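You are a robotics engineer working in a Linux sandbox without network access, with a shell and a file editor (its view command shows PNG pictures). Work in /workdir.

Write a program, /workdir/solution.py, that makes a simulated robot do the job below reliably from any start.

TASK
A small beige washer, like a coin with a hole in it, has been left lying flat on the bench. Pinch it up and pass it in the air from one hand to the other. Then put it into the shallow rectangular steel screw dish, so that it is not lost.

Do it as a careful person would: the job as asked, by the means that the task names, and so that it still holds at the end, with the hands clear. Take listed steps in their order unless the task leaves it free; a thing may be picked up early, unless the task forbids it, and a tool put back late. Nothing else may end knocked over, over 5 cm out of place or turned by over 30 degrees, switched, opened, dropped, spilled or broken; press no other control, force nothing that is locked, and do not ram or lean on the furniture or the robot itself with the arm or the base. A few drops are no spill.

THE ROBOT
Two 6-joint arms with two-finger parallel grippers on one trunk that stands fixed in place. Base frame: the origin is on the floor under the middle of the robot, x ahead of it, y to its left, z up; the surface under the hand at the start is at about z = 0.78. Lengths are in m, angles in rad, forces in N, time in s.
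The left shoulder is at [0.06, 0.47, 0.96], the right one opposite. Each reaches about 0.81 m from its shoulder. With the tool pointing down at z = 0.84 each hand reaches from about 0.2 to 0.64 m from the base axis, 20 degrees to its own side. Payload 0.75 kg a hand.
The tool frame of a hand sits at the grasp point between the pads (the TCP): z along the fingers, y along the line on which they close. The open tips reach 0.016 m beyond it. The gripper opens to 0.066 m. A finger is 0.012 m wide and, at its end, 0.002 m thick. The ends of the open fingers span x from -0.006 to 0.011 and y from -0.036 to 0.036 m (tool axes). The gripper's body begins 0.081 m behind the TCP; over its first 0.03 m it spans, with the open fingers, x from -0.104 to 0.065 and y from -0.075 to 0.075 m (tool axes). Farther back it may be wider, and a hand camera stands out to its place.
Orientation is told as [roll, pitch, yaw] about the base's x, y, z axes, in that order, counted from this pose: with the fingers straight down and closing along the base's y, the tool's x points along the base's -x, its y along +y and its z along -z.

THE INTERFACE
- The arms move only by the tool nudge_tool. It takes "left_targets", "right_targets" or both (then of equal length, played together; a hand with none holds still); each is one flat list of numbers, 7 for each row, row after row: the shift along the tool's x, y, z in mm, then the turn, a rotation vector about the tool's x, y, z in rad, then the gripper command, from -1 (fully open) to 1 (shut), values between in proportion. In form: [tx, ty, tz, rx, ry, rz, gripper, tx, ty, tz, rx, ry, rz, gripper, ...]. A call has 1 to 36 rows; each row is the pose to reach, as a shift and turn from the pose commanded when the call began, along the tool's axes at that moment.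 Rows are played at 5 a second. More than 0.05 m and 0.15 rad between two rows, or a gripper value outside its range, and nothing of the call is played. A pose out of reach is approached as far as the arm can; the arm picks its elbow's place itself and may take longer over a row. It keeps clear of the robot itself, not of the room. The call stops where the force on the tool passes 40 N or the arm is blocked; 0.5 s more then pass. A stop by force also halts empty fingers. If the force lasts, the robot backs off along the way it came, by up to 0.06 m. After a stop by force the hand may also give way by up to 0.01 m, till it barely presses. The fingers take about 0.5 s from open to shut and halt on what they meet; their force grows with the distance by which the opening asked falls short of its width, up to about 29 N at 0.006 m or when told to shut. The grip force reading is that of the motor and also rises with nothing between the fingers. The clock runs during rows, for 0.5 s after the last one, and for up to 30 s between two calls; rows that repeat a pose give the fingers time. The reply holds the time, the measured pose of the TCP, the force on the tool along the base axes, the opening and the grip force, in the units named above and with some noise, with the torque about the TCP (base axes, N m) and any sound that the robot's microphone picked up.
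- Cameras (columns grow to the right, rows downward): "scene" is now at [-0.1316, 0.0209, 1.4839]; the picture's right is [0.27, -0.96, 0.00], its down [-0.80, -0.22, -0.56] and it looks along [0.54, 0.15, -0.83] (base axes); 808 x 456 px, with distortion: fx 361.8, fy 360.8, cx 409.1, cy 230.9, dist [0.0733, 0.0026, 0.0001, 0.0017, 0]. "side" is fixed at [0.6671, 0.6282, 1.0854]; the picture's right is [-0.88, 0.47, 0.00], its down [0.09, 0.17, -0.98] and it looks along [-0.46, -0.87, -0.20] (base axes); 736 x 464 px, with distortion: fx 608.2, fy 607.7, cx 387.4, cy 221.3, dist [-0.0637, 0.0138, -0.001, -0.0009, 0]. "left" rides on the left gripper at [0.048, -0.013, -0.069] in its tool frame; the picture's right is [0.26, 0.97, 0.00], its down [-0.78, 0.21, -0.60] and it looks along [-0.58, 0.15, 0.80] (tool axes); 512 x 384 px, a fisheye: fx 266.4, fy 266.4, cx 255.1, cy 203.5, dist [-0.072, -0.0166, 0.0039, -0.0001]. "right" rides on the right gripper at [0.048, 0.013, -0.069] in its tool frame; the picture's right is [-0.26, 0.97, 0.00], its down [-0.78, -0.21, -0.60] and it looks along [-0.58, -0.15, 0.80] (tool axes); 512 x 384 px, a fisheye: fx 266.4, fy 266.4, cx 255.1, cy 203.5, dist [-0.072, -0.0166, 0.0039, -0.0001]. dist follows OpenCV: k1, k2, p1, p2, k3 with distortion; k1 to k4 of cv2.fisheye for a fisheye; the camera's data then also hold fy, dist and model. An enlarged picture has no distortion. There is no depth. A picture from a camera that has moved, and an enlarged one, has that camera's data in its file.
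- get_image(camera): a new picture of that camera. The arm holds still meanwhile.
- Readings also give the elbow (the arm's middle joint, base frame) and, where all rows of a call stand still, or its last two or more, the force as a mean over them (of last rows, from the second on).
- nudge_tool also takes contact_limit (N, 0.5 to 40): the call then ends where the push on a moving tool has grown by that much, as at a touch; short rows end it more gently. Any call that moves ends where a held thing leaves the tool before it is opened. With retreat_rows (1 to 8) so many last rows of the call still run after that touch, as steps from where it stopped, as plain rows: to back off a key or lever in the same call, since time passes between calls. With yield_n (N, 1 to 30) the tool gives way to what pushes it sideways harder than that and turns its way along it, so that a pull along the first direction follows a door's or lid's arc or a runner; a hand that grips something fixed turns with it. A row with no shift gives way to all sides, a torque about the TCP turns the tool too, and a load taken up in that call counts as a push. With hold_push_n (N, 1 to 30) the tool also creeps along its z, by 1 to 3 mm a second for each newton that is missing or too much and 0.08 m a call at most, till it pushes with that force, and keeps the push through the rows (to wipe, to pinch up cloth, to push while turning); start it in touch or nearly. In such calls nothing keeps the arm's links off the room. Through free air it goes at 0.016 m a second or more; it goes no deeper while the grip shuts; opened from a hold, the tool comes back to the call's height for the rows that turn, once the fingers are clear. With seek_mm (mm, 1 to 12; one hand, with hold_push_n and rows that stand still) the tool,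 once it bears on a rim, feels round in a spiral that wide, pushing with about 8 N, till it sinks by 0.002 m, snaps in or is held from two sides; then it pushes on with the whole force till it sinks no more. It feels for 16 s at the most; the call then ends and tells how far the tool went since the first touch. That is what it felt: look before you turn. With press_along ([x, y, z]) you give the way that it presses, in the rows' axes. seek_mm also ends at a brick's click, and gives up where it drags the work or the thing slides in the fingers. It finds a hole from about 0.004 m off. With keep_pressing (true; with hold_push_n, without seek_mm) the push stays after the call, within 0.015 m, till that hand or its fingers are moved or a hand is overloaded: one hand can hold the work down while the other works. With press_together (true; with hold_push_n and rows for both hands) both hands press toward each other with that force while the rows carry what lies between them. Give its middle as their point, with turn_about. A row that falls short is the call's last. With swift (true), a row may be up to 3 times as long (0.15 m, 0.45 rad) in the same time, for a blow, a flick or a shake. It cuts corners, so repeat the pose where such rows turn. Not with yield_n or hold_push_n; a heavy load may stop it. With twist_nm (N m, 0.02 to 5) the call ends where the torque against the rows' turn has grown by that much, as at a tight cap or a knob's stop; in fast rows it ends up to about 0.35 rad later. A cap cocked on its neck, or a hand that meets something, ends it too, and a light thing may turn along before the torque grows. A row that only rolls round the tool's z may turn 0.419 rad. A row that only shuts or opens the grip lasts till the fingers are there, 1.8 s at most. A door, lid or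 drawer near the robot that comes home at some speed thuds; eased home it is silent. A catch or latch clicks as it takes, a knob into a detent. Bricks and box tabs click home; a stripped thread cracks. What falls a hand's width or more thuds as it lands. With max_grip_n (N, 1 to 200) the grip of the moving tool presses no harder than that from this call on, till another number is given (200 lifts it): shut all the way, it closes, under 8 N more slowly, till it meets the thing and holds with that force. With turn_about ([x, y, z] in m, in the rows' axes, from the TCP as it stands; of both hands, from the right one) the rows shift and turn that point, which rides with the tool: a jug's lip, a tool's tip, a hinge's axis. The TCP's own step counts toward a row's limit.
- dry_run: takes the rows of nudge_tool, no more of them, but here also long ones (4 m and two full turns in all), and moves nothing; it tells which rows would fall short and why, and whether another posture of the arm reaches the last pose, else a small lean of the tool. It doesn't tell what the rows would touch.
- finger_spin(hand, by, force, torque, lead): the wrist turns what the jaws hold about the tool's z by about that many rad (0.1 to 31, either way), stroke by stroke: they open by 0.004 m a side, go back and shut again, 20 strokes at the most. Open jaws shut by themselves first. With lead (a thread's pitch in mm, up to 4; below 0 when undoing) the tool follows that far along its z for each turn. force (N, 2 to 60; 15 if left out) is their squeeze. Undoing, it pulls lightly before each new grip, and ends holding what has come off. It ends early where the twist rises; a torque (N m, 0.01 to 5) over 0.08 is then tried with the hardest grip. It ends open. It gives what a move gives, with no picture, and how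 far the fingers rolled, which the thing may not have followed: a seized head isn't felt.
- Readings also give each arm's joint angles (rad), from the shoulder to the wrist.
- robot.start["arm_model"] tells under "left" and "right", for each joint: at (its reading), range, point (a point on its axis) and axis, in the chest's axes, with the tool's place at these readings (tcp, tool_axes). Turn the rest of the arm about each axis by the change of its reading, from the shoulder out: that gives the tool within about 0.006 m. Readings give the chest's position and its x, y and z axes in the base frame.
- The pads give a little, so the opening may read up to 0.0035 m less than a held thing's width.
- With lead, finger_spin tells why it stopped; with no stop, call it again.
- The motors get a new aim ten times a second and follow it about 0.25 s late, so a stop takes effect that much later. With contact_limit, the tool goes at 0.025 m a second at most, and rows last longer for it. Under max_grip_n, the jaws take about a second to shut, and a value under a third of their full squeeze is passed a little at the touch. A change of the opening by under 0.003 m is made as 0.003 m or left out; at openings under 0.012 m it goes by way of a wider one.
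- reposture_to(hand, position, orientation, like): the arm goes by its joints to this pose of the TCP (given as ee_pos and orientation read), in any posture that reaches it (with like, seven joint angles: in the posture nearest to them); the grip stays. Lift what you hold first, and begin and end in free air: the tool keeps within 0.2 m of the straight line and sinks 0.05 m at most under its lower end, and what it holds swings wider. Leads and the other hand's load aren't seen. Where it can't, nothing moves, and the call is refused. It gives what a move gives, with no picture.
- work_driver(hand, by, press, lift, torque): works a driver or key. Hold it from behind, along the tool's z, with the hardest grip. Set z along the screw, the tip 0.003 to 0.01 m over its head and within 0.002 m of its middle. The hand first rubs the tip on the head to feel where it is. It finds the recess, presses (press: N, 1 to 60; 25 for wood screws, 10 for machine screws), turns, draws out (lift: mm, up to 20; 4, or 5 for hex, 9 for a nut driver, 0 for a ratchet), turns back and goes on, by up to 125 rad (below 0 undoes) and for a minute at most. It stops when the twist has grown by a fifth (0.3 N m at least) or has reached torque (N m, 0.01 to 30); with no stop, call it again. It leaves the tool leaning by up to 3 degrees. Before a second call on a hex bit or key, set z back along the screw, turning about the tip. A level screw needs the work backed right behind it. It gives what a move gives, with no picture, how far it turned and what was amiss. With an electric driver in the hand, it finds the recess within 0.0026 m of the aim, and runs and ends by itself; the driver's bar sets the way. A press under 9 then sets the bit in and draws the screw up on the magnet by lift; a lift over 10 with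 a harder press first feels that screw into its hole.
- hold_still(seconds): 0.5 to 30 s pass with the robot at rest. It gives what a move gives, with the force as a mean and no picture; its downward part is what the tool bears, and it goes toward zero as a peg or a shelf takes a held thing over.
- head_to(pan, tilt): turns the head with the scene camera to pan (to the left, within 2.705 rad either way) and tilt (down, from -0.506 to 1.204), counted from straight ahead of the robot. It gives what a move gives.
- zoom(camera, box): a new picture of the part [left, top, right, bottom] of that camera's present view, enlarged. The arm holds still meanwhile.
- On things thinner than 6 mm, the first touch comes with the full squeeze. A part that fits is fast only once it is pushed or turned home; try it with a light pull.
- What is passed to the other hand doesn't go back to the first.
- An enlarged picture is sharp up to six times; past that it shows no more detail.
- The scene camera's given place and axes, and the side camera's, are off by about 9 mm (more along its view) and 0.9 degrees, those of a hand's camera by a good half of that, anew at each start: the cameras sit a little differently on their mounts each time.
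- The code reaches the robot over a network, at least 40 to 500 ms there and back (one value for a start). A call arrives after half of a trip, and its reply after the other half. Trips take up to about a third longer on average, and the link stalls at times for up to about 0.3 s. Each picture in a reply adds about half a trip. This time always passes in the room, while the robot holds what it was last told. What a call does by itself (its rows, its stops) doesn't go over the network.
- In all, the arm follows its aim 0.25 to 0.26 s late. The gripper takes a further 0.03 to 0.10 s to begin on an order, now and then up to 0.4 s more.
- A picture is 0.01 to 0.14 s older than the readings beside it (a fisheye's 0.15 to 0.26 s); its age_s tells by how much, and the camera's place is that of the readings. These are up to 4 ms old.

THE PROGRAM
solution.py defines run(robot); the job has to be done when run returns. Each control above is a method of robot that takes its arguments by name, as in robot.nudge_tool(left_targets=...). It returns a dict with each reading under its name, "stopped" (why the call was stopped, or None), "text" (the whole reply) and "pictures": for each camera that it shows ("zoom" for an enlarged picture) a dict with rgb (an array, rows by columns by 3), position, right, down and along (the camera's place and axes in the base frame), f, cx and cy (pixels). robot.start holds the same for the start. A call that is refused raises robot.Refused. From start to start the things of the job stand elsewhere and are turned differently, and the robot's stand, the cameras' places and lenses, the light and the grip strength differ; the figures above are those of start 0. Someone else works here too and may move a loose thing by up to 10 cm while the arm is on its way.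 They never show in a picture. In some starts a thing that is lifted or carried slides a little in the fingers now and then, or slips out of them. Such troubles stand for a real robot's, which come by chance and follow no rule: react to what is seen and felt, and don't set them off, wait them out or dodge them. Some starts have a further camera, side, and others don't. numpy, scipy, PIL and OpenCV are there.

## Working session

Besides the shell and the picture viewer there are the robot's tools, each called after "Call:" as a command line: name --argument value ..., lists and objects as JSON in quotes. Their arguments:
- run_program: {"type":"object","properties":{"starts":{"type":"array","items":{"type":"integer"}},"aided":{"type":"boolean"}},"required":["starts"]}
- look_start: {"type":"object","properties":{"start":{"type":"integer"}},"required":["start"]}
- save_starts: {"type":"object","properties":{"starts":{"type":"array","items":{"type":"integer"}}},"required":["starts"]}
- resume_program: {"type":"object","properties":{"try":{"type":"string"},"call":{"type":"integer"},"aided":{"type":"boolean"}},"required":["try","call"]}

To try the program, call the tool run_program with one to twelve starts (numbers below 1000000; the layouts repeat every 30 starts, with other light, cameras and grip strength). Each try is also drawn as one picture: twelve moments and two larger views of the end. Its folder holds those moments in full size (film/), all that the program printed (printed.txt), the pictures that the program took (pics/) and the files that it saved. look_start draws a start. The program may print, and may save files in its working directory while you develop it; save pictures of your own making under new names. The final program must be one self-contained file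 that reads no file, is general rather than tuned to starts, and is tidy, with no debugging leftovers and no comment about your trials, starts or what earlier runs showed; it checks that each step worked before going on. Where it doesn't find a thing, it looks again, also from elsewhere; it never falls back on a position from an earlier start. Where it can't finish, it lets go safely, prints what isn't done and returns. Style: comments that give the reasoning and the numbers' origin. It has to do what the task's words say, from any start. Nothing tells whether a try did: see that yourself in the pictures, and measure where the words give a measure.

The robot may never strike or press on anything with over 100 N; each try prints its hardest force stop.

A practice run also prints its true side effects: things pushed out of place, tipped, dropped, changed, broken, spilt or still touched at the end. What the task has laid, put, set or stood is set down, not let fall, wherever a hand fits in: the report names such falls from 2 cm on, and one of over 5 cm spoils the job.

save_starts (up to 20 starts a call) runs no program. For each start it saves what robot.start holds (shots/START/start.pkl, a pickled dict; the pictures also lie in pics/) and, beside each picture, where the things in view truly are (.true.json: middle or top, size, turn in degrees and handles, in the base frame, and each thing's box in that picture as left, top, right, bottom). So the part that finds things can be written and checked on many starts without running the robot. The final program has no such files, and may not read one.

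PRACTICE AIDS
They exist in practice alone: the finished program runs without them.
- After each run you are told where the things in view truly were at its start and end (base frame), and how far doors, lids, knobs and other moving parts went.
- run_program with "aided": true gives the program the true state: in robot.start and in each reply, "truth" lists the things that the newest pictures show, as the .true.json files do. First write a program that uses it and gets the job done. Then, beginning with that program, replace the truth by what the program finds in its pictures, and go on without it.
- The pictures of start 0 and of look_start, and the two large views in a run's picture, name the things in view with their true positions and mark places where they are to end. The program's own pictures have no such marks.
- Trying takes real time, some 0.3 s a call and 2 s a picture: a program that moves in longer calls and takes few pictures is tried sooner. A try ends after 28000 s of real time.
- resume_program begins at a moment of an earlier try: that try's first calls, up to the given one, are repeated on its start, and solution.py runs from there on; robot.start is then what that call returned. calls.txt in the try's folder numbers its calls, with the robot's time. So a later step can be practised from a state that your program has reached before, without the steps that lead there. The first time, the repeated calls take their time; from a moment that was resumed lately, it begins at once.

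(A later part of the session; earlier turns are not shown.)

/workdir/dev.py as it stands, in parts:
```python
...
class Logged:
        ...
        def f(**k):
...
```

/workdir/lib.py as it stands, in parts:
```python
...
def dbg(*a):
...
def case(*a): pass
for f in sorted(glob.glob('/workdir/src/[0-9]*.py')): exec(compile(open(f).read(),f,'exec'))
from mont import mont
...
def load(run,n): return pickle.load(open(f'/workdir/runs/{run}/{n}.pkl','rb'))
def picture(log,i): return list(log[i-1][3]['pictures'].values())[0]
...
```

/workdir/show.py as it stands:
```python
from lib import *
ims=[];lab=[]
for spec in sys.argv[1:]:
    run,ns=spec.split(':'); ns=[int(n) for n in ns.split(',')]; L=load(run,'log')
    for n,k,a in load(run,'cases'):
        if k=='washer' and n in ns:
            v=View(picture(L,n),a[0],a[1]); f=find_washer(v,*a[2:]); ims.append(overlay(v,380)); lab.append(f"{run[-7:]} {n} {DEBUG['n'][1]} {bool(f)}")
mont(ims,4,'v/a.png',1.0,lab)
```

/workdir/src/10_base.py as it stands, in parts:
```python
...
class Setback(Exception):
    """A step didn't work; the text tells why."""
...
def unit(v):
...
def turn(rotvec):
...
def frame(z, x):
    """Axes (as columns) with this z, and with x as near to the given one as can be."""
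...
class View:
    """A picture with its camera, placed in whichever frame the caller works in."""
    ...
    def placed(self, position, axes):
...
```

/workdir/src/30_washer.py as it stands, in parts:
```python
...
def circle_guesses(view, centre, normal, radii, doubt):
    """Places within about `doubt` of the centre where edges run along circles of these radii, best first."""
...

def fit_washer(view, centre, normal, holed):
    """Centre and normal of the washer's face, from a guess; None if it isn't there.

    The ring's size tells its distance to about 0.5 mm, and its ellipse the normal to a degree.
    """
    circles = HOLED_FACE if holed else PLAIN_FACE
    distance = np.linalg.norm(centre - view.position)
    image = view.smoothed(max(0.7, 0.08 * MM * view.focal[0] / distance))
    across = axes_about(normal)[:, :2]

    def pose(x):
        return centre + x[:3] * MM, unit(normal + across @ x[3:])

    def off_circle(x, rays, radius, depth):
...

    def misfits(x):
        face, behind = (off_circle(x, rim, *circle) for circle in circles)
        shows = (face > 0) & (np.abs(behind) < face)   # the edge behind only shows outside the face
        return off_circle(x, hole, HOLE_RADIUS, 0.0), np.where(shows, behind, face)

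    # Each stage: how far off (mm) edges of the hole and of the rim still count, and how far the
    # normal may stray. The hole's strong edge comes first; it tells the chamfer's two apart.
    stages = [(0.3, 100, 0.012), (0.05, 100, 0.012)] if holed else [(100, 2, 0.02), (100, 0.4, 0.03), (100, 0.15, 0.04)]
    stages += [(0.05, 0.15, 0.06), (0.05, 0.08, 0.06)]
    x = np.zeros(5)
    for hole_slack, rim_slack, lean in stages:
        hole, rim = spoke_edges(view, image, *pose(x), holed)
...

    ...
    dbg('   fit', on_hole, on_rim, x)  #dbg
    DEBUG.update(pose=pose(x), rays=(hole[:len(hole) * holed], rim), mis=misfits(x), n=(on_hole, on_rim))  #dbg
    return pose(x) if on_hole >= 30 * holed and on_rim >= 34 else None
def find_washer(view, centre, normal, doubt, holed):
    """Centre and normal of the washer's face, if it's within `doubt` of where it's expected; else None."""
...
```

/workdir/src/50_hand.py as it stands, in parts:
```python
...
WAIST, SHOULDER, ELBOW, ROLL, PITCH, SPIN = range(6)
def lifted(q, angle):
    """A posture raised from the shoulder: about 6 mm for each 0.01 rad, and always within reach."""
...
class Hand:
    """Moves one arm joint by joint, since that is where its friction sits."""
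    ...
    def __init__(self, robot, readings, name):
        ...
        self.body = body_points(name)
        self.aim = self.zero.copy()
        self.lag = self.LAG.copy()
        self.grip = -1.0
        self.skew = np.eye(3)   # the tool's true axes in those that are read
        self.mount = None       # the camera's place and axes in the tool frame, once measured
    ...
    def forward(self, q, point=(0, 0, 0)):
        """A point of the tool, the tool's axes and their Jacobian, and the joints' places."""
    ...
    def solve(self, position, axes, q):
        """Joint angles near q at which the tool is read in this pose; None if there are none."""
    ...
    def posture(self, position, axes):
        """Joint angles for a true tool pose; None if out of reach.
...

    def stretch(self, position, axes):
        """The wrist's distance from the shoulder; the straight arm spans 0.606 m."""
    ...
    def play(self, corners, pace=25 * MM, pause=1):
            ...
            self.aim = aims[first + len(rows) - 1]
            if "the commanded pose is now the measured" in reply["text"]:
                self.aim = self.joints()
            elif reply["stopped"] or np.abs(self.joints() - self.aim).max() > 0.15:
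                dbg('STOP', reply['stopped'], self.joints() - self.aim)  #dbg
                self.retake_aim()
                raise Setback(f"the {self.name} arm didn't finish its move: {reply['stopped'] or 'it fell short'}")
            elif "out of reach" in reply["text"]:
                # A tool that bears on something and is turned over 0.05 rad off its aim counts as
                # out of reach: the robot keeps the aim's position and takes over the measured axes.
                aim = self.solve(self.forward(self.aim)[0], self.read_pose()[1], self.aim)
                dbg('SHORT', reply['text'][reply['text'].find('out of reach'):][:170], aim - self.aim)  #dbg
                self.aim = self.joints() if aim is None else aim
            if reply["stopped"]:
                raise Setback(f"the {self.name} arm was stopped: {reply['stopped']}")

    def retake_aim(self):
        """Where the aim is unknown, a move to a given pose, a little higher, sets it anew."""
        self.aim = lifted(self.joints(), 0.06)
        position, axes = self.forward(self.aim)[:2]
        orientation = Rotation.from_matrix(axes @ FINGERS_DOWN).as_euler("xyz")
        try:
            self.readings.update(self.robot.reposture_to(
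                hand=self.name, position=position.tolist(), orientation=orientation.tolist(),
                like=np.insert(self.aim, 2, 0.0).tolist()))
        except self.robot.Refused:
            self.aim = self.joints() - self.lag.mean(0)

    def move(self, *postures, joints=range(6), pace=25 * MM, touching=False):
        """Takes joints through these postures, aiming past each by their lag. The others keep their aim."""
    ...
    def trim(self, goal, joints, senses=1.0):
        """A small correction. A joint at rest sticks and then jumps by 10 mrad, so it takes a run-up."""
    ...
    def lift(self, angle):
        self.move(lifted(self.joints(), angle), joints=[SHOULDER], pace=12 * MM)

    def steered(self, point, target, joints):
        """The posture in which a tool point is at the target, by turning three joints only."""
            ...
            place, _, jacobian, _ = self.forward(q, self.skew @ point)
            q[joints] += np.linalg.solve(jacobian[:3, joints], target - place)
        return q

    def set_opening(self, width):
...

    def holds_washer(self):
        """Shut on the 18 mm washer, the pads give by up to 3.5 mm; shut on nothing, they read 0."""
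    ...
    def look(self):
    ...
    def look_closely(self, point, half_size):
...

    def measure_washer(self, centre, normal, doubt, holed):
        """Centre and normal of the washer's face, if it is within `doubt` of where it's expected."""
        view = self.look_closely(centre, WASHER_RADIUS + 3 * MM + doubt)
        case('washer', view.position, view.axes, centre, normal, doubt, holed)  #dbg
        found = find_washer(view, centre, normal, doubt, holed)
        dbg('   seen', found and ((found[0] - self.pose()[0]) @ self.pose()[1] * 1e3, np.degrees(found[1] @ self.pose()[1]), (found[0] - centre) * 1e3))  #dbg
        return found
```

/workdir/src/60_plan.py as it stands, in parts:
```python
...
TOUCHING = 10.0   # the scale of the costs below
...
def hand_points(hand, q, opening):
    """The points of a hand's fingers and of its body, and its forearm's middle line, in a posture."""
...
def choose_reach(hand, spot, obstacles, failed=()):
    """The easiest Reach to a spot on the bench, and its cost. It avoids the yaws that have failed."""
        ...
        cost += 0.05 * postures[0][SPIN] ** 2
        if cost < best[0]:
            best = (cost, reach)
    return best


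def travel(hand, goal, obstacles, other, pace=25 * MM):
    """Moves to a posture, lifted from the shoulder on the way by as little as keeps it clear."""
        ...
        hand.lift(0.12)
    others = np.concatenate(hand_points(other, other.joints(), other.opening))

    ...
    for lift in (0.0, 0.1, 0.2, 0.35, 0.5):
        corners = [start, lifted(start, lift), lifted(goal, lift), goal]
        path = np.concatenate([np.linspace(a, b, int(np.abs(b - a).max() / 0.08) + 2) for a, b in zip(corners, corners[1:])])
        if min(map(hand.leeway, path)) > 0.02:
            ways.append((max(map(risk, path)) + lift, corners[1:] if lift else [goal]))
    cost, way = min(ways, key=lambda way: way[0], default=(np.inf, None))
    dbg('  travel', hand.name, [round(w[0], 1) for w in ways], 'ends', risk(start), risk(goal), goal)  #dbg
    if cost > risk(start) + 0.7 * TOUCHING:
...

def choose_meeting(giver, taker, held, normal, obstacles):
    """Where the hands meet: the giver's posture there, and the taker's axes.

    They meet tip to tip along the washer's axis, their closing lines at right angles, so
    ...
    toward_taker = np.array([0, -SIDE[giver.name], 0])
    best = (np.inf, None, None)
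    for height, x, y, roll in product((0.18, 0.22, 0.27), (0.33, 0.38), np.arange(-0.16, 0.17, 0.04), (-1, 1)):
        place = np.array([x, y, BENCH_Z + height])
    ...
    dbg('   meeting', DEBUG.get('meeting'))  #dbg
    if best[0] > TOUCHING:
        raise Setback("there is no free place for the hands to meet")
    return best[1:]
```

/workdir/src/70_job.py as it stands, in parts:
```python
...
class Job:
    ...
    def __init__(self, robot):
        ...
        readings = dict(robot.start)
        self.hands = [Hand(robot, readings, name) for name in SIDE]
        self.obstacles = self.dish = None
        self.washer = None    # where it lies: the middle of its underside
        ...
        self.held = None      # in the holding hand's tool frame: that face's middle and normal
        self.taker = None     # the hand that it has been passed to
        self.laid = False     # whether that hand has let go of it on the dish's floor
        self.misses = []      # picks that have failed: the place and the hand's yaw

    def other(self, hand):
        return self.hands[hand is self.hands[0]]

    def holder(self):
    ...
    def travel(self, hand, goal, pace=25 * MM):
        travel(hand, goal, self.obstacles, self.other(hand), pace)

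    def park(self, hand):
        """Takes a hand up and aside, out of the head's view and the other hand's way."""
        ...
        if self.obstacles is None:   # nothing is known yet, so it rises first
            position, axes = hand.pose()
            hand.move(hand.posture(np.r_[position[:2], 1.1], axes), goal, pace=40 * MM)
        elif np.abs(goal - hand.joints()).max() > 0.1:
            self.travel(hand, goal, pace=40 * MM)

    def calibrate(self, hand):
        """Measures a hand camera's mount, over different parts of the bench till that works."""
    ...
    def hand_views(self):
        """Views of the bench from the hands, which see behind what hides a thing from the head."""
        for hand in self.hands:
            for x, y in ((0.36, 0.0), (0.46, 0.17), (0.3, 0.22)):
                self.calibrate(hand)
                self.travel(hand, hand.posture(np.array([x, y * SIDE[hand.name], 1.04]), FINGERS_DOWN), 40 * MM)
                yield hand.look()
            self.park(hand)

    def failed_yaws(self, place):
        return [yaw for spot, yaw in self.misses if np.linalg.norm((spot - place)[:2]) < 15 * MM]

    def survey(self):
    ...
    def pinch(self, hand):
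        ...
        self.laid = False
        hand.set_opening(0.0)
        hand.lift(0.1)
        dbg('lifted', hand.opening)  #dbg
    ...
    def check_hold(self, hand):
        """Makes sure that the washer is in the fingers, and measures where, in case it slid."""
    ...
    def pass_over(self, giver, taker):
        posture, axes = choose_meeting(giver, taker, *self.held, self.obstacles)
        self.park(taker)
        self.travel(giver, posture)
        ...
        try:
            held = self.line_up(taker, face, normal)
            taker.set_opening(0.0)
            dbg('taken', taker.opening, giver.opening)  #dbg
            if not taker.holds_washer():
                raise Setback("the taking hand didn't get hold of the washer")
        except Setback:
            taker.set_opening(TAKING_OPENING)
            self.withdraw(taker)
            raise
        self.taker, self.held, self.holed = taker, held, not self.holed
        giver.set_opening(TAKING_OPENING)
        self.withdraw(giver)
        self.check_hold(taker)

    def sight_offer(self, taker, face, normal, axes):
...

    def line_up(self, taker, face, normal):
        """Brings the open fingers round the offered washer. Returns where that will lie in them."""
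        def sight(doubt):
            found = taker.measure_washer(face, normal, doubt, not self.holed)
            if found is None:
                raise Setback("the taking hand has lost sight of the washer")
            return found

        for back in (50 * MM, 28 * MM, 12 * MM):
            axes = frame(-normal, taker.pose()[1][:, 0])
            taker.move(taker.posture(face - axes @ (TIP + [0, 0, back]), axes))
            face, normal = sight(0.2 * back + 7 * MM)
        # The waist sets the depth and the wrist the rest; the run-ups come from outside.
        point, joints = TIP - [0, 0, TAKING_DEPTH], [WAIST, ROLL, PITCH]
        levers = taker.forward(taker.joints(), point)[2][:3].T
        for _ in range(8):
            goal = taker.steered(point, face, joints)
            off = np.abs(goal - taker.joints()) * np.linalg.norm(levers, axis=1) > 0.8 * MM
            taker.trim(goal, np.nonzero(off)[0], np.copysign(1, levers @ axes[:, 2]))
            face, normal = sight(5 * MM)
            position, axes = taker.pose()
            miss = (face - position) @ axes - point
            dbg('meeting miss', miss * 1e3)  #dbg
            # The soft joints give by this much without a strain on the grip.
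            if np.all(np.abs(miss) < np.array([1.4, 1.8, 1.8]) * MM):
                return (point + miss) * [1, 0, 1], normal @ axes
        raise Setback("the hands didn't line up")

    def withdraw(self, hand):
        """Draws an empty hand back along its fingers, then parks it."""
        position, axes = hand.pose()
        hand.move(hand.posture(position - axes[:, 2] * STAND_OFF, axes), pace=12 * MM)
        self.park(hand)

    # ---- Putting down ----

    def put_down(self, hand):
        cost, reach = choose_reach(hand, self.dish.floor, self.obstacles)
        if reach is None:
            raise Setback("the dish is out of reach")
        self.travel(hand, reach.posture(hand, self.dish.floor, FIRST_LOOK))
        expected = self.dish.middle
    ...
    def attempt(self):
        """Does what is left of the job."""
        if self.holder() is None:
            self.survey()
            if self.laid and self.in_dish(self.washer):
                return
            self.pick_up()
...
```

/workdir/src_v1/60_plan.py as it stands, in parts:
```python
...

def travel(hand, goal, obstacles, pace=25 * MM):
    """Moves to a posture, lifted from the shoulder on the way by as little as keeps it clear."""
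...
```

```bash
cd /workdir && cp -r src src_v2 && python3 - <<'E'
import re
def sub(f,a,b,n=1):
    s=open(f).read(); assert s.count(a)==n,(f,a,s.count(a)); open(f,'w').write(s.replace(a,b))
H='src/50_hand.py'; P='src/60_plan.py'; J='src/70_job.py'; W='src/30_washer.py'
# ---- hand
sub(H,'''        self.aim = self.zero.copy()
''','''        self.aim = self.zero.copy()
        self.partner = None
        self.aim_known = True
''')
sub(H,'''            if "the commanded pose is now the measured" in reply["text"]:
                self.aim = self.joints()
            elif reply["stopped"] or np.abs(self.joints() - self.aim).max() > 0.15:
                dbg('STOP', reply['stopped'], self.joints() - self.aim)  #dbg
                self.retake_aim()
                raise Setback(f"the {self.name} arm didn't finish its move: {reply['stopped'] or 'it fell short'}")
            elif "out of reach" in reply["text"]:
''','''            if reply["stopped"] or np.abs(self.joints() - self.aim).max() > 0.15:
                dbg('STOP', reply['stopped'], self.joints() - self.aim)  #dbg
                # At a stop the robot drops the aims of both arms for what it measures.
                for hand in (self, self.partner) if reply["stopped"] else (self,):
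                    hand.aim, hand.aim_known = hand.joints(), False
                raise Setback(f"the {self.name} arm didn't finish its move ({reply['stopped'] or 'it fell short'})")
            if "out of reach" in reply["text"]:
''')
sub(H,'''            if reply["stopped"]:
                raise Setback(f"the {self.name} arm was stopped: {reply['stopped']}")
''','')
sub(H,'''        """Where the aim is unknown, a move to a given pose, a little higher, sets it anew."""
        self.aim = lifted(self.joints(), 0.06)
        position, axes = self.forward(self.aim)[:2]
        orientation = Rotation.from_matrix(axes @ FINGERS_DOWN).as_euler("xyz")
        try:
            self.readings.update(self.robot.reposture_to(
                hand=self.name, position=position.tolist(), orientation=orientation.tolist(),
                like=np.insert(self.aim, 2, 0.0).tolist()))
        except self.robot.Refused:
            self.aim = self.joints() - self.lag.mean(0)
''','''        """Rows count from the last aim. Where that is in doubt, a move to a given pose sets it anew."""
        aim = self.within_limits(lifted(self.joints(), 0.06))
        position, axes = self.forward(aim)[:2]
        orientation = Rotation.from_matrix(axes @ FINGERS_DOWN).as_euler("xyz")
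        with suppress(self.robot.Refused):
            self.readings.update(self.robot.reposture_to(
                hand=self.name, position=position.tolist(), orientation=orientation.tolist(),
                like=np.insert(aim, 2, 0.0).tolist()))
            self.aim, self.aim_known = aim, True
        dbg('retake', self.name, self.aim_known, (self.joints() - aim) * 1e3)  #dbg
''')
sub(H,'''    def stretch(self, position, axes):''','''    def within_limits(self, q):
        return np.clip(q, self.limits[0] + 0.04, self.limits[1] - 0.04)

    def stretch(self, position, axes):''')
sub(H,'''            q[joints] += np.linalg.solve(jacobian[:3, joints], target - place)
        return q
''','''            q[joints] += np.clip(np.linalg.solve(jacobian[:3, joints], target - place), -0.2, 0.2)
        return self.within_limits(q)
''')
sub(H,'''    def holds_washer(self):''','''    def shut(self):
        """Shuts in steps, as the first pad to touch would knock the washer over at full speed."""
        for width in (28, 22, 18, 0):
            self.set_opening(width * MM)

    def holds_washer(self):''')
sub(H,'''        self.move(lifted(self.joints(), angle), joints=[SHOULDER], pace=12 * MM)''','''        self.move(self.within_limits(lifted(self.joints(), angle)), joints=[SHOULDER], pace=12 * MM)''')
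# ---- plan
sub(P,'def travel(hand, goal, obstacles, other, pace=25 * MM):','def travel(hand, goal, obstacles, pace=25 * MM):')
sub(P,'hand_points(other, other.joints(), other.opening)','hand_points(hand.partner, hand.partner.joints(), hand.partner.opening)')
sub(P,'''        corners = [start, lifted(start, lift), lifted(goal, lift), goal]
''','''        corners = [start, hand.within_limits(lifted(start, lift)), hand.within_limits(lifted(goal, lift)), goal]
''')
sub(P,'''        if min(map(hand.leeway, path)) > 0.02:
            ways.append((max(map(risk, path)) + lift, corners[1:] if lift else [goal]))
    cost, way = min(ways, key=lambda way: way[0], default=(np.inf, None))
''','''        ways.append((max(map(risk, path)) + lift, corners[1:] if lift else [goal]))
    cost, way = min(ways, key=lambda way: way[0])
''')
sub(P,'''def choose_meeting(giver, taker, held, normal, obstacles):
    """Where the hands meet: the giver's posture there, and the taker's axes.
''','''def choose_meeting(giver, taker, held, normal, obstacles, failed):
    """Where the hands meet: the giver's posture there, the taker's axes, and a name for the choice.
''')
sub(P,'''    best = (np.inf, None, None)
    for height, x, y, roll in product((0.18, 0.22, 0.27), (0.33, 0.38), np.arange(-0.16, 0.17, 0.04), (-1, 1)):''','''    best = (np.inf,)
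    for height, x, y, roll in product((0.16, 0.19, 0.23, 0.27), (0.28, 0.33, 0.38), np.arange(-0.16, 0.17, 0.04), (-1, 1)):''')
sub(P,'''        if cost < best[0]:
            best = (cost, postures[0][1], taker_axes)
''','''        cost += sum(roll == other_roll and abs(y - other_y) < 0.1 for other_roll, other_y in failed)
        if cost < best[0]:
            best = (cost, postures[0][1], taker_axes, (roll, y))
''')
sub(P,'''    if best[0] > TOUCHING:
        raise Setback("there is no free''','''    if best[0] > 1.5 * TOUCHING:
        raise Setback("there is no free''')
E
python3 - <<'E'
import os
os.chdir('/workdir')
def sub(f,a,b,n=1):
    s=open(f).read(); assert s.count(a)==n,(f,a,s.count(a)); open(f,'w').write(s.replace(a,b))
H='src/50_hand.py'; P='src/60_plan.py'; J='src/70_job.py'; W='src/30_washer.py'
sub(J,'''        self.hands = [Hand(robot, readings, name) for name in SIDE]
''','''        left, right = self.hands = [Hand(robot, readings, name) for name in SIDE]
        left.partner, right.partner = right, left
''')
sub(J,'''        self.misses = []      # picks that have failed: the place and the hand's yaw

    def other(self, hand):
        return self.hands[hand is self.hands[0]]
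''','''        self.misses = []      # failed tries to pick or lay it: the place and the hand's yaw
        self.meetings = []    # where the hands have tried to meet
''')
sub(J,'travel(hand, goal, self.obstacles, self.other(hand), pace)','travel(hand, goal, self.obstacles, pace)')
s=open(J).read()
for h in ('hand','holder','self.taker'): s=s.replace(f'self.other({h})',f'{h}.partner')
open(J,'w').write(s)
sub(J,'''        for hand in self.hands:
            for x, y in ((0.36, 0.0), (0.46, 0.17), (0.3, 0.22)):
                self.calibrate(hand)
                self.travel(hand, hand.posture(np.array([x, y * SIDE[hand.name], 1.04]), FINGERS_DOWN), 40 * MM)
                yield hand.look()
            self.park(hand)
''','''        for hand in self.hands:
            for x, y in ((0.44, 0.03), (0.5, 0.2), (0.3, 0.16)):
                spot = np.array([x, y * SIDE[hand.name], BENCH_Z + 30 * MM])
                reach = choose_reach(hand, spot, self.obstacles)[1]
                with suppress(Setback):
                    self.calibrate(hand)
                    self.travel(hand, reach and reach.posture(hand, spot, FIRST_LOOK), 40 * MM)
                    yield hand.look()
            self.park(hand)
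''')
sub(J,'''        hand.set_opening(0.0)
        hand.lift(0.1)''','''        hand.shut()
        hand.lift(0.1)''')
sub(J,'''        posture, axes = choose_meeting(giver, taker, *self.held, self.obstacles)
''','''        posture, axes, meeting = choose_meeting(giver, taker, *self.held, self.obstacles, self.meetings)
        self.meetings.append(meeting)
''')
sub(J,'''            held = self.line_up(taker, face, normal)
            taker.set_opening(0.0)
            dbg('taken', taker.opening, giver.opening)  #dbg
            if not taker.holds_washer():
                raise Setback("the taking hand didn't get hold of the washer")
        except Setback:
            taker.set_opening(TAKING_OPENING)
            self.withdraw(taker)
            raise
        self.taker, self.held, self.holed = taker, held, not self.holed
        giver.set_opening(TAKING_OPENING)
        self.withdraw(giver)
        self.check_hold(taker)
''','''            held = self.take(taker, *self.line_up(taker, face, normal))
        except Setback:
            self.withdraw(taker)
            raise
        self.taker, self.held, self.holed = taker, held, not self.holed
        self.withdraw(giver)
        self.check_hold(taker)
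''')
s=open(J).read()
a=s.index('    def line_up('); b=s.index('    # ---- Putting down')
s=s[:a]+'''    def line_up(self, taker, face, normal):
        """Brings the open fingers round the offered washer. Returns where that is."""
        def sight(doubt):
            found = taker.measure_washer(face, normal, doubt, not self.holed)
            if found is None:
                raise Setback("the taking hand has lost sight of the washer")
            return found

        for back in (50 * MM, 28 * MM, 12 * MM, -TAKING_DEPTH):
            axes = frame(-normal, taker.pose()[1][:, 0])
            taker.move(taker.posture(face - axes @ (TIP + [0, 0, back]), axes), pace=12 * MM)
            face, normal = sight(0.2 * back + 7 * MM)
        # For the last millimetres the waist sets the depth and the wrist the rest.
        point, joints = TIP - [0, 0, TAKING_DEPTH], [WAIST, ROLL, PITCH]
        levers = taker.forward(taker.joints(), point)[2][:3].T
        for _ in range(7):
            position, axes = taker.pose()
            miss = (face - position) @ axes - point
            dbg('meeting miss', miss * 1e3)  #dbg
            # The soft joints give by this much without a strain on the grip.
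            if np.all(np.abs(miss) < np.array([1.4, 1.8, 2.2]) * MM):
                return face, normal
            if np.linalg.norm(miss) > 10 * MM:   # a finger would soon touch the washer
                break
            goal = taker.steered(point, face, joints)
            off = np.abs(goal - taker.joints()) * np.linalg.norm(levers, axis=1) > 0.8 * MM
            taker.trim(goal, np.nonzero(off)[0], np.copysign(1, levers @ axes[:, 2]))   # run-ups from outside
            face, normal = sight(5 * MM)
        raise Setback("the hands didn't line up")

    def take(self, taker, face, normal):
        """Shuts the taking hand and checks its hold. Returns where the washer is in its tool frame."""
        position, axes = taker.pose()
        held = (face - position) @ axes * [1, 0, 1], normal @ axes
        with suppress(Setback):   # what counts is whether it has the washer afterwards
            taker.shut()
        dbg('taken', taker.opening, taker.partner.opening)  #dbg
        if not taker.holds_washer():
            raise Setback("the taking hand didn't get hold of the washer")
        held = taker.measure_held(*held, not self.holed) or held
        # The pads have to cover the rim's whole thickness, or the other hand keeps it.
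        aside, _, depth = TIP - held[0]
        if taker.partner.holds_washer() and (depth < WASHER_THICKNESS + MM or abs(aside) > TIP_HALF_WIDTH - MM):
            raise Setback("the taking hand has the washer too near to its fingers' edge")
        return held

    def withdraw(self, hand):
        """Opens a hand at the meeting, draws it back along its fingers and parks it."""
        hand.set_opening(TAKING_OPENING)
        position, axes = hand.pose()
        joints = [WAIST, SHOULDER, ELBOW]
        hand.move(hand.steered(TIP, position + axes @ (TIP - [0, 0, STAND_OFF]), joints), joints=joints, pace=12 * MM)
        self.park(hand)

'''+s[b:]
open(J,'w').write(s)
sub(J,'''        position, axes = hand.pose()
        found = hand.measure_washer(position + axes @ self.held[0], axes @ self.held[1], 6 * MM, self.holed)
        if found:
            self.held = (found[0] - position) @ axes, found[1] @ axes
''','''        self.held = hand.measure_held(*self.held, self.holed) or self.held
''')
sub(J,'''        cost, reach = choose_reach(hand, self.dish.floor, self.obstacles)
        if reach is None:
            raise Setback("the dish is out of reach")
''','''        reach = choose_reach(hand, self.dish.floor, self.obstacles, self.failed_yaws(self.dish.floor))[1]
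        if reach is None:
            raise Setback("the dish is out of reach")
        self.misses.append((self.dish.floor, reach.yaw))
''')
sub(J,'''        """Does what is left of the job."""
''','''        """Does what is left of the job."""
        for hand in self.hands:
            if not hand.aim_known:
                hand.retake_aim()
''')
open(H,'a').write('''
    def measure_held(self, centre, normal, holed):
        """The same in the tool frame, for a washer in the fingers; it may have tipped between the pads."""
        view = self.look_closely(self.pose()[0] + self.pose()[1] @ centre, WASHER_RADIUS + 10 * MM).placed(*self.mount)
        case('washer', view.position, view.axes, centre, normal, 6 * MM, holed)  #dbg
        for tipped in np.radians([0, 14, -14, 28, -28, 42, -42]):
            found = find_washer(view, centre, turn([0, tipped, 0]) @ normal, 6 * MM, holed)
            if found:
                dbg('   held', np.degrees(tipped), (found[0] - TIP) * 1e3, np.degrees(found[1]), (found[0] - centre) * 1e3, DEBUG['n'])  #dbg
                return found
        dbg('   held None')  #dbg
        return None
''')
E
python3 t_fit.py plain 010 2>&1 | cut -c1-700
```

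```text
010_start15 46:NONE(0, 8) | 51:NONE(0, 11) | 56:NONE(0, 10)
010_start2 37:0/37 d+2.2 l16.8 a6 | 39:0/36 d+2.1 l0.5 a6 | 41:0/40 d-0.1 l1.2 a1 | 48:0/39 d+1.2 l15.8 a6 | 50:0/46 d+0.5 l1.0 a2 | 52:0/46 d+0.1 l1.0 a2 | 59:0/43 d+0.8 l17.7 a5 | 61:0/46 d+0.9 l0.9 a3 | 63:0/46 d-0.3 l0.7 a1 | 70:0/48 d-0.2 l16.2 a2 | 72:0/39 d+1.0 l1.1 a5 | 74:0/42 d+0.5 l0.3 a2
010_start7 43:0/49 d-1.4 l17.5 a5 | 45:0/47 d+3.2 l1.8 a1 | 47:0/46 d+0.3 l0.7 a3 | 49:0/43 d+0.6 l0.6 a2 | 51:0/41 d+0.6 l0.3 a4 | 57:0/52 d+1.3 l0.9 a3 | 63:0/50 d-0.0 l0.4 a1 | 68:0/59 d+11.9 l13.6 a2
010_start8 48:0/61 d+4.1 l30.7 a2 | 50:0/67 d+0.1 l0.9 a2 | 52:0/57 d+0.0 l1.1 a1 | 54:0/63 d-0.5 l1.8 a1 | 61:0/58 d+3.5 l29.0 a1 | 63:0/69 d-0.0 l1.8 a1 | 65:0/66 d-0.2 l1.0 a0 | 72:0/65 d+2.7 l30.1 a2 | 74:0/65 d+0.4 l2.0 a1 | 76:0/66 d-0.1 l0.9 a0 | 78:0/64 d-0.9 l3.0 a1 | 80:NONE(0, 4)
011_start13 43:0/56 d-21.7 l11.1 a2 | 45:0/66 d+1.4 l1.2 a5 | 47:0/67 d+11.2 l8.7 a16 | 49:0/60 d+0.4 l5.8 a1 | 51:0/47 d+9.0 l2.2 a6 | 53:0/68 d+0.4 l1.1 a1 | 58:0/52 d+0.1 l0.3 a0 | 61:0/54 d+0.5 l0.1 a1 | 73:0/54 d-0.4 l3.9 a3
011_start15 36:0/61 d-19.1 l43.4 a2 | 38:0/64 d+6.3 l8.6 a7 | 40:0/66 d+0.5 l4.3 a1 | 42:0/64 d+1.1 l1.3 a1 | 44:0/70 d-1.0 l3.2 a0 | 46:0/65 d+0.6 l1.0 a0 | 48:0/69 d+0.0 l0.1 a0 | 53:0/51 d+1.2 l0.6 a6 | 56:0/51 d-0.0 l0.1 a1 | 68:0/65 d-1.2 l5.2 a5
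011_start2 37:0/56 d+1.1 l16.6 a2 | 39:0/64 d+1.6 l1.0 a2 | 41:0/61 d+0.5 l0.4 a1 | 43:0/62 d+0.2 l1.0 a0 | 45:0/50 d+1.0 l3.4 a0 | 47:0/49 d+0.1 l4.9 a1 | 49:0/58 d+0.7 l4.1 a0 | 51:0/53 d+1.6 l4.0 a1 | 53:0/59 d+1.5 l4.1 a1 | 55:0/59 d+1.6 l4.8 a1 | 57:0/54 d+3.1 l5.7 a1
011_start8 38:0/50 d-2.4 l26.0 a4 | 40:0/52 d+2.2 l1.1 a4 | 42:0/56 d+0.8 l1.1 a2 | 44:0/59 d+0.5 l0.4 a0 | 46:0/54 d+0.8 l1.6 a0 | 48:0/61 d+7.8 l0.8 a5
```

```bash
cd /workdir && python3 - <<'E'
import os
def sub(f,a,b,n=1):
    s=open(f).read(); assert s.count(a)==n,(f,a,s.count(a)); open(f,'w').write(s.replace(a,b))
H='src/50_hand.py'; P='src/60_plan.py'; J='src/70_job.py'; W='src/30_washer.py'
sub(J,'''        hand.set_opening(TAKING_OPENING)
        position, axes = hand.pose()
        joints = [WAIST, SHOULDER, ELBOW]
        hand.move(hand.steered(TIP, position + axes @ (TIP - [0, 0, STAND_OFF]), joints), joints=joints, pace=12 * MM)
        self.park(hand)
''','''        position, axes = hand.pose()
        joints = [WAIST, SHOULDER, ELBOW]
        goal = hand.steered(TIP, position + axes @ (TIP - [0, 0, STAND_OFF]), joints)
        for _ in range(2):   # a stop, as when the washer slips, mustn't leave the fingers interlocked
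            with suppress(Setback):
                hand.set_opening(TAKING_OPENING)
                hand.move(goal, joints=joints, pace=12 * MM)
                break
        self.park(hand)
''')
s=open(W).read()
a=s.index('def fit_washer(')
s=s[:a]+'''def fit_washer(view, centre, normal, holed, slack):
    """Fits the washer's face to edges within `slack` mm of a guess: how many fit, its centre and its normal.

    The ring's size tells its distance to about 0.5 mm, and its ellipse the normal to a degree.
    """
'''+s[s.index('    circles = HOLED_FACE if holed'):]
open(W,'w').write(s)
sub(W,'''    stages = [(0.3, 100, 0.012), (0.05, 100, 0.012)] if holed else [(100, 2, 0.02), (100, 0.4, 0.03), (100, 0.15, 0.04)]
    stages += [(0.05, 0.15, 0.06), (0.05, 0.08, 0.06)]
''','''    if holed:
        stages = [(0.3 * slack, 100, 0.012), (0.05, 100, 0.012)]
    else:
        stages = [(100, slack, 0.02), (100, 0.4, 0.03), (100, 0.15, 0.04)]
    stages += [(0.05, 0.15, 0.06), (0.05, 0.08, 0.06)]
''')
s=open(W).read()
a=s.index('    DEBUG.update(pose=pose(x)')
s=s[:a]+'''    DEBUG.setdefault('fits', {})[tuple(pose(x)[0])] = dict(pose=pose(x), rays=(hole[:len(hole) * holed], rim), mis=misfits(x), n=(on_hole, on_rim))  #dbg
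    DEBUG.update(DEBUG['fits'][tuple(pose(x)[0])])  #dbg
    return on_rim * (on_hole >= 30 * holed), *pose(x)


def find_washer(view, centre, normals, doubt, holed):
    """Centre and normal of the washer's face, if it's within about `doubt` of where it's expected; else None.

    Of the 72 spokes, 36 to 70 fit on the washer, as fingers hide some, and under 25 on other things.
    """
    radii = [HOLED_FACE[0, 0], HOLE_RADIUS] if holed else [PLAIN_FACE[0, 0]]
    most, best = 33, None
    for normal in normals:
        for guess, slack in product(circle_guesses(view, centre, normal, radii, doubt), (1.0, 2.0)):
            count, *fit = fit_washer(view, guess, normal, holed, slack)
            if count > most and np.linalg.norm(fit[0] - centre) < 2 * doubt + 3 * MM:
                most, best = count, fit
        if most >= 48:
            break
    if best: DEBUG.update(DEBUG['fits'][tuple(best[0])])  #dbg
    DEBUG['fits'] = {}  #dbg
    return best
'''
open(W,'w').write(s)
s=open(H).read()
a=s.index('    def measure_washer(')
s=s[:a]+'''    def measure_washer(self, centre, normal, doubt, holed):
        """Centre and normal of the washer's face, if it is within `doubt` of where it's expected."""
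        view = self.look_closely(centre, WASHER_RADIUS + 3 * MM + doubt)
        case('washer', view.position, view.axes, centre, [normal], doubt, holed)  #dbg
        found = find_washer(view, centre, [normal], doubt, holed)
        dbg('   seen', found and ((found[0] - self.pose()[0]) @ self.pose()[1] * 1e3, np.degrees(found[1] @ self.pose()[1]), (found[0] - centre) * 1e3), DEBUG.get('n'))  #dbg
        return found

    def measure_held(self, centre, normal, holed):
        """The same in the tool frame, for a washer in the fingers; it may have tipped between the pads."""
        position, axes = self.pose()
        view = self.look_closely(position + axes @ centre, WASHER_RADIUS + 10 * MM).placed(*self.mount)
        normals = [turn([0, tipped, 0]) @ normal for tipped in np.radians([0, 14, -14, 28, -28, 42, -42])]
        case('washer', view.position, view.axes, centre, normals, 6 * MM, holed)  #dbg
        found = find_washer(view, centre, normals, 6 * MM, holed)
        dbg('   held', found and ((found[0] - TIP) * 1e3, np.degrees(found[1]), (found[0] - centre) * 1e3), DEBUG.get('n'))  #dbg
        return found
'''
open(H,'w').write(s)
E
cat > t_fit.py <<'E'
from lib import *
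want=sys.argv[1]; first=sys.argv[2] if len(sys.argv)>2 else '010'
for d in sorted(glob.glob('runs/*')):
    run=os.path.basename(d)
    if run<first or not os.path.exists(d+'/cases.pkl'): continue
    L=load(run,'log'); out=[]
    for n,k,a in load(run,'cases'):
        if k=='washer' and (want=='all' or bool(a[-1])==(want=='holed')):
            N=np.atleast_2d(a[3])
            v=View(picture(L,n),a[0],a[1]); f=find_washer(v,a[2],N,*a[4:])
            s=unit(a[2]-a[0])
            out.append('%d:%s'%(n,'%d/%d d%+.1f l%.1f a%.0f'%(*DEBUG['n'],(f[0]-a[2])@s*1e3,np.linalg.norm(np.cross(f[0]-a[2],s))*1e3,np.degrees(np.arccos(min(1,f[1]@N[0])))) if f else 'NONE%s'%(tuple(int(x) for x in DEBUG['n']),)))
    print(run,' | '.join(out))
E
sed -i 's/find_washer(v,\*a\[2:\])/find_washer(v,a[2],np.atleast_2d(a[3]),*a[4:])/' show.py
time python3 t_fit.py plain 011 2>&1 | cut -c1-700; ./build.sh
```

```text
011_start13 43:0/56 d-21.7 l11.1 a2 | 45:0/66 d+1.4 l1.2 a5 | 47:0/67 d+11.3 l8.7 a16 | 49:0/60 d+0.4 l5.8 a1 | 51:0/63 d+7.6 l2.0 a9 | 53:0/68 d+0.4 l1.1 a1 | 58:0/53 d+0.2 l0.3 a0 | 61:0/55 d+0.5 l0.1 a1 | 73:0/55 d-0.8 l3.9 a3
011_start15 36:0/63 d-19.0 l43.4 a2 | 38:0/64 d+6.2 l8.6 a7 | 40:0/66 d+0.5 l4.3 a1 | 42:0/65 d+1.1 l1.3 a1 | 44:0/70 d-1.0 l3.2 a0 | 46:0/65 d+0.6 l1.0 a0 | 48:0/69 d+0.0 l0.1 a0 | 53:0/51 d+1.2 l0.6 a6 | 56:0/51 d+0.0 l0.1 a1 | 68:0/65 d-1.2 l5.2 a5
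011_start2 37:0/57 d+1.1 l16.6 a2 | 39:0/64 d+1.6 l1.0 a2 | 41:0/62 d+0.5 l0.4 a1 | 43:0/62 d+0.2 l1.0 a0 | 45:0/50 d+1.0 l3.4 a0 | 47:0/49 d+0.0 l4.9 a1 | 49:0/58 d+0.7 l4.1 a0 | 51:0/53 d+1.6 l4.0 a1 | 53:0/62 d+1.5 l4.0 a1 | 55:0/59 d+1.6 l4.8 a1 | 57:0/54 d+3.0 l5.6 a1
011_start8 38:0/52 d-2.3 l26.0 a4 | 40:0/52 d+2.2 l1.1 a4 | 42:0/56 d+0.8 l1.1 a3 | 44:0/59 d+0.5 l0.4 a0 | 46:0/54 d+0.8 l1.6 a0 | 48:0/61 d+7.9 l0.8 a5
1352 solution.py
real	0m23.208s
user	0m22.368s
sys	0m1.016s
```

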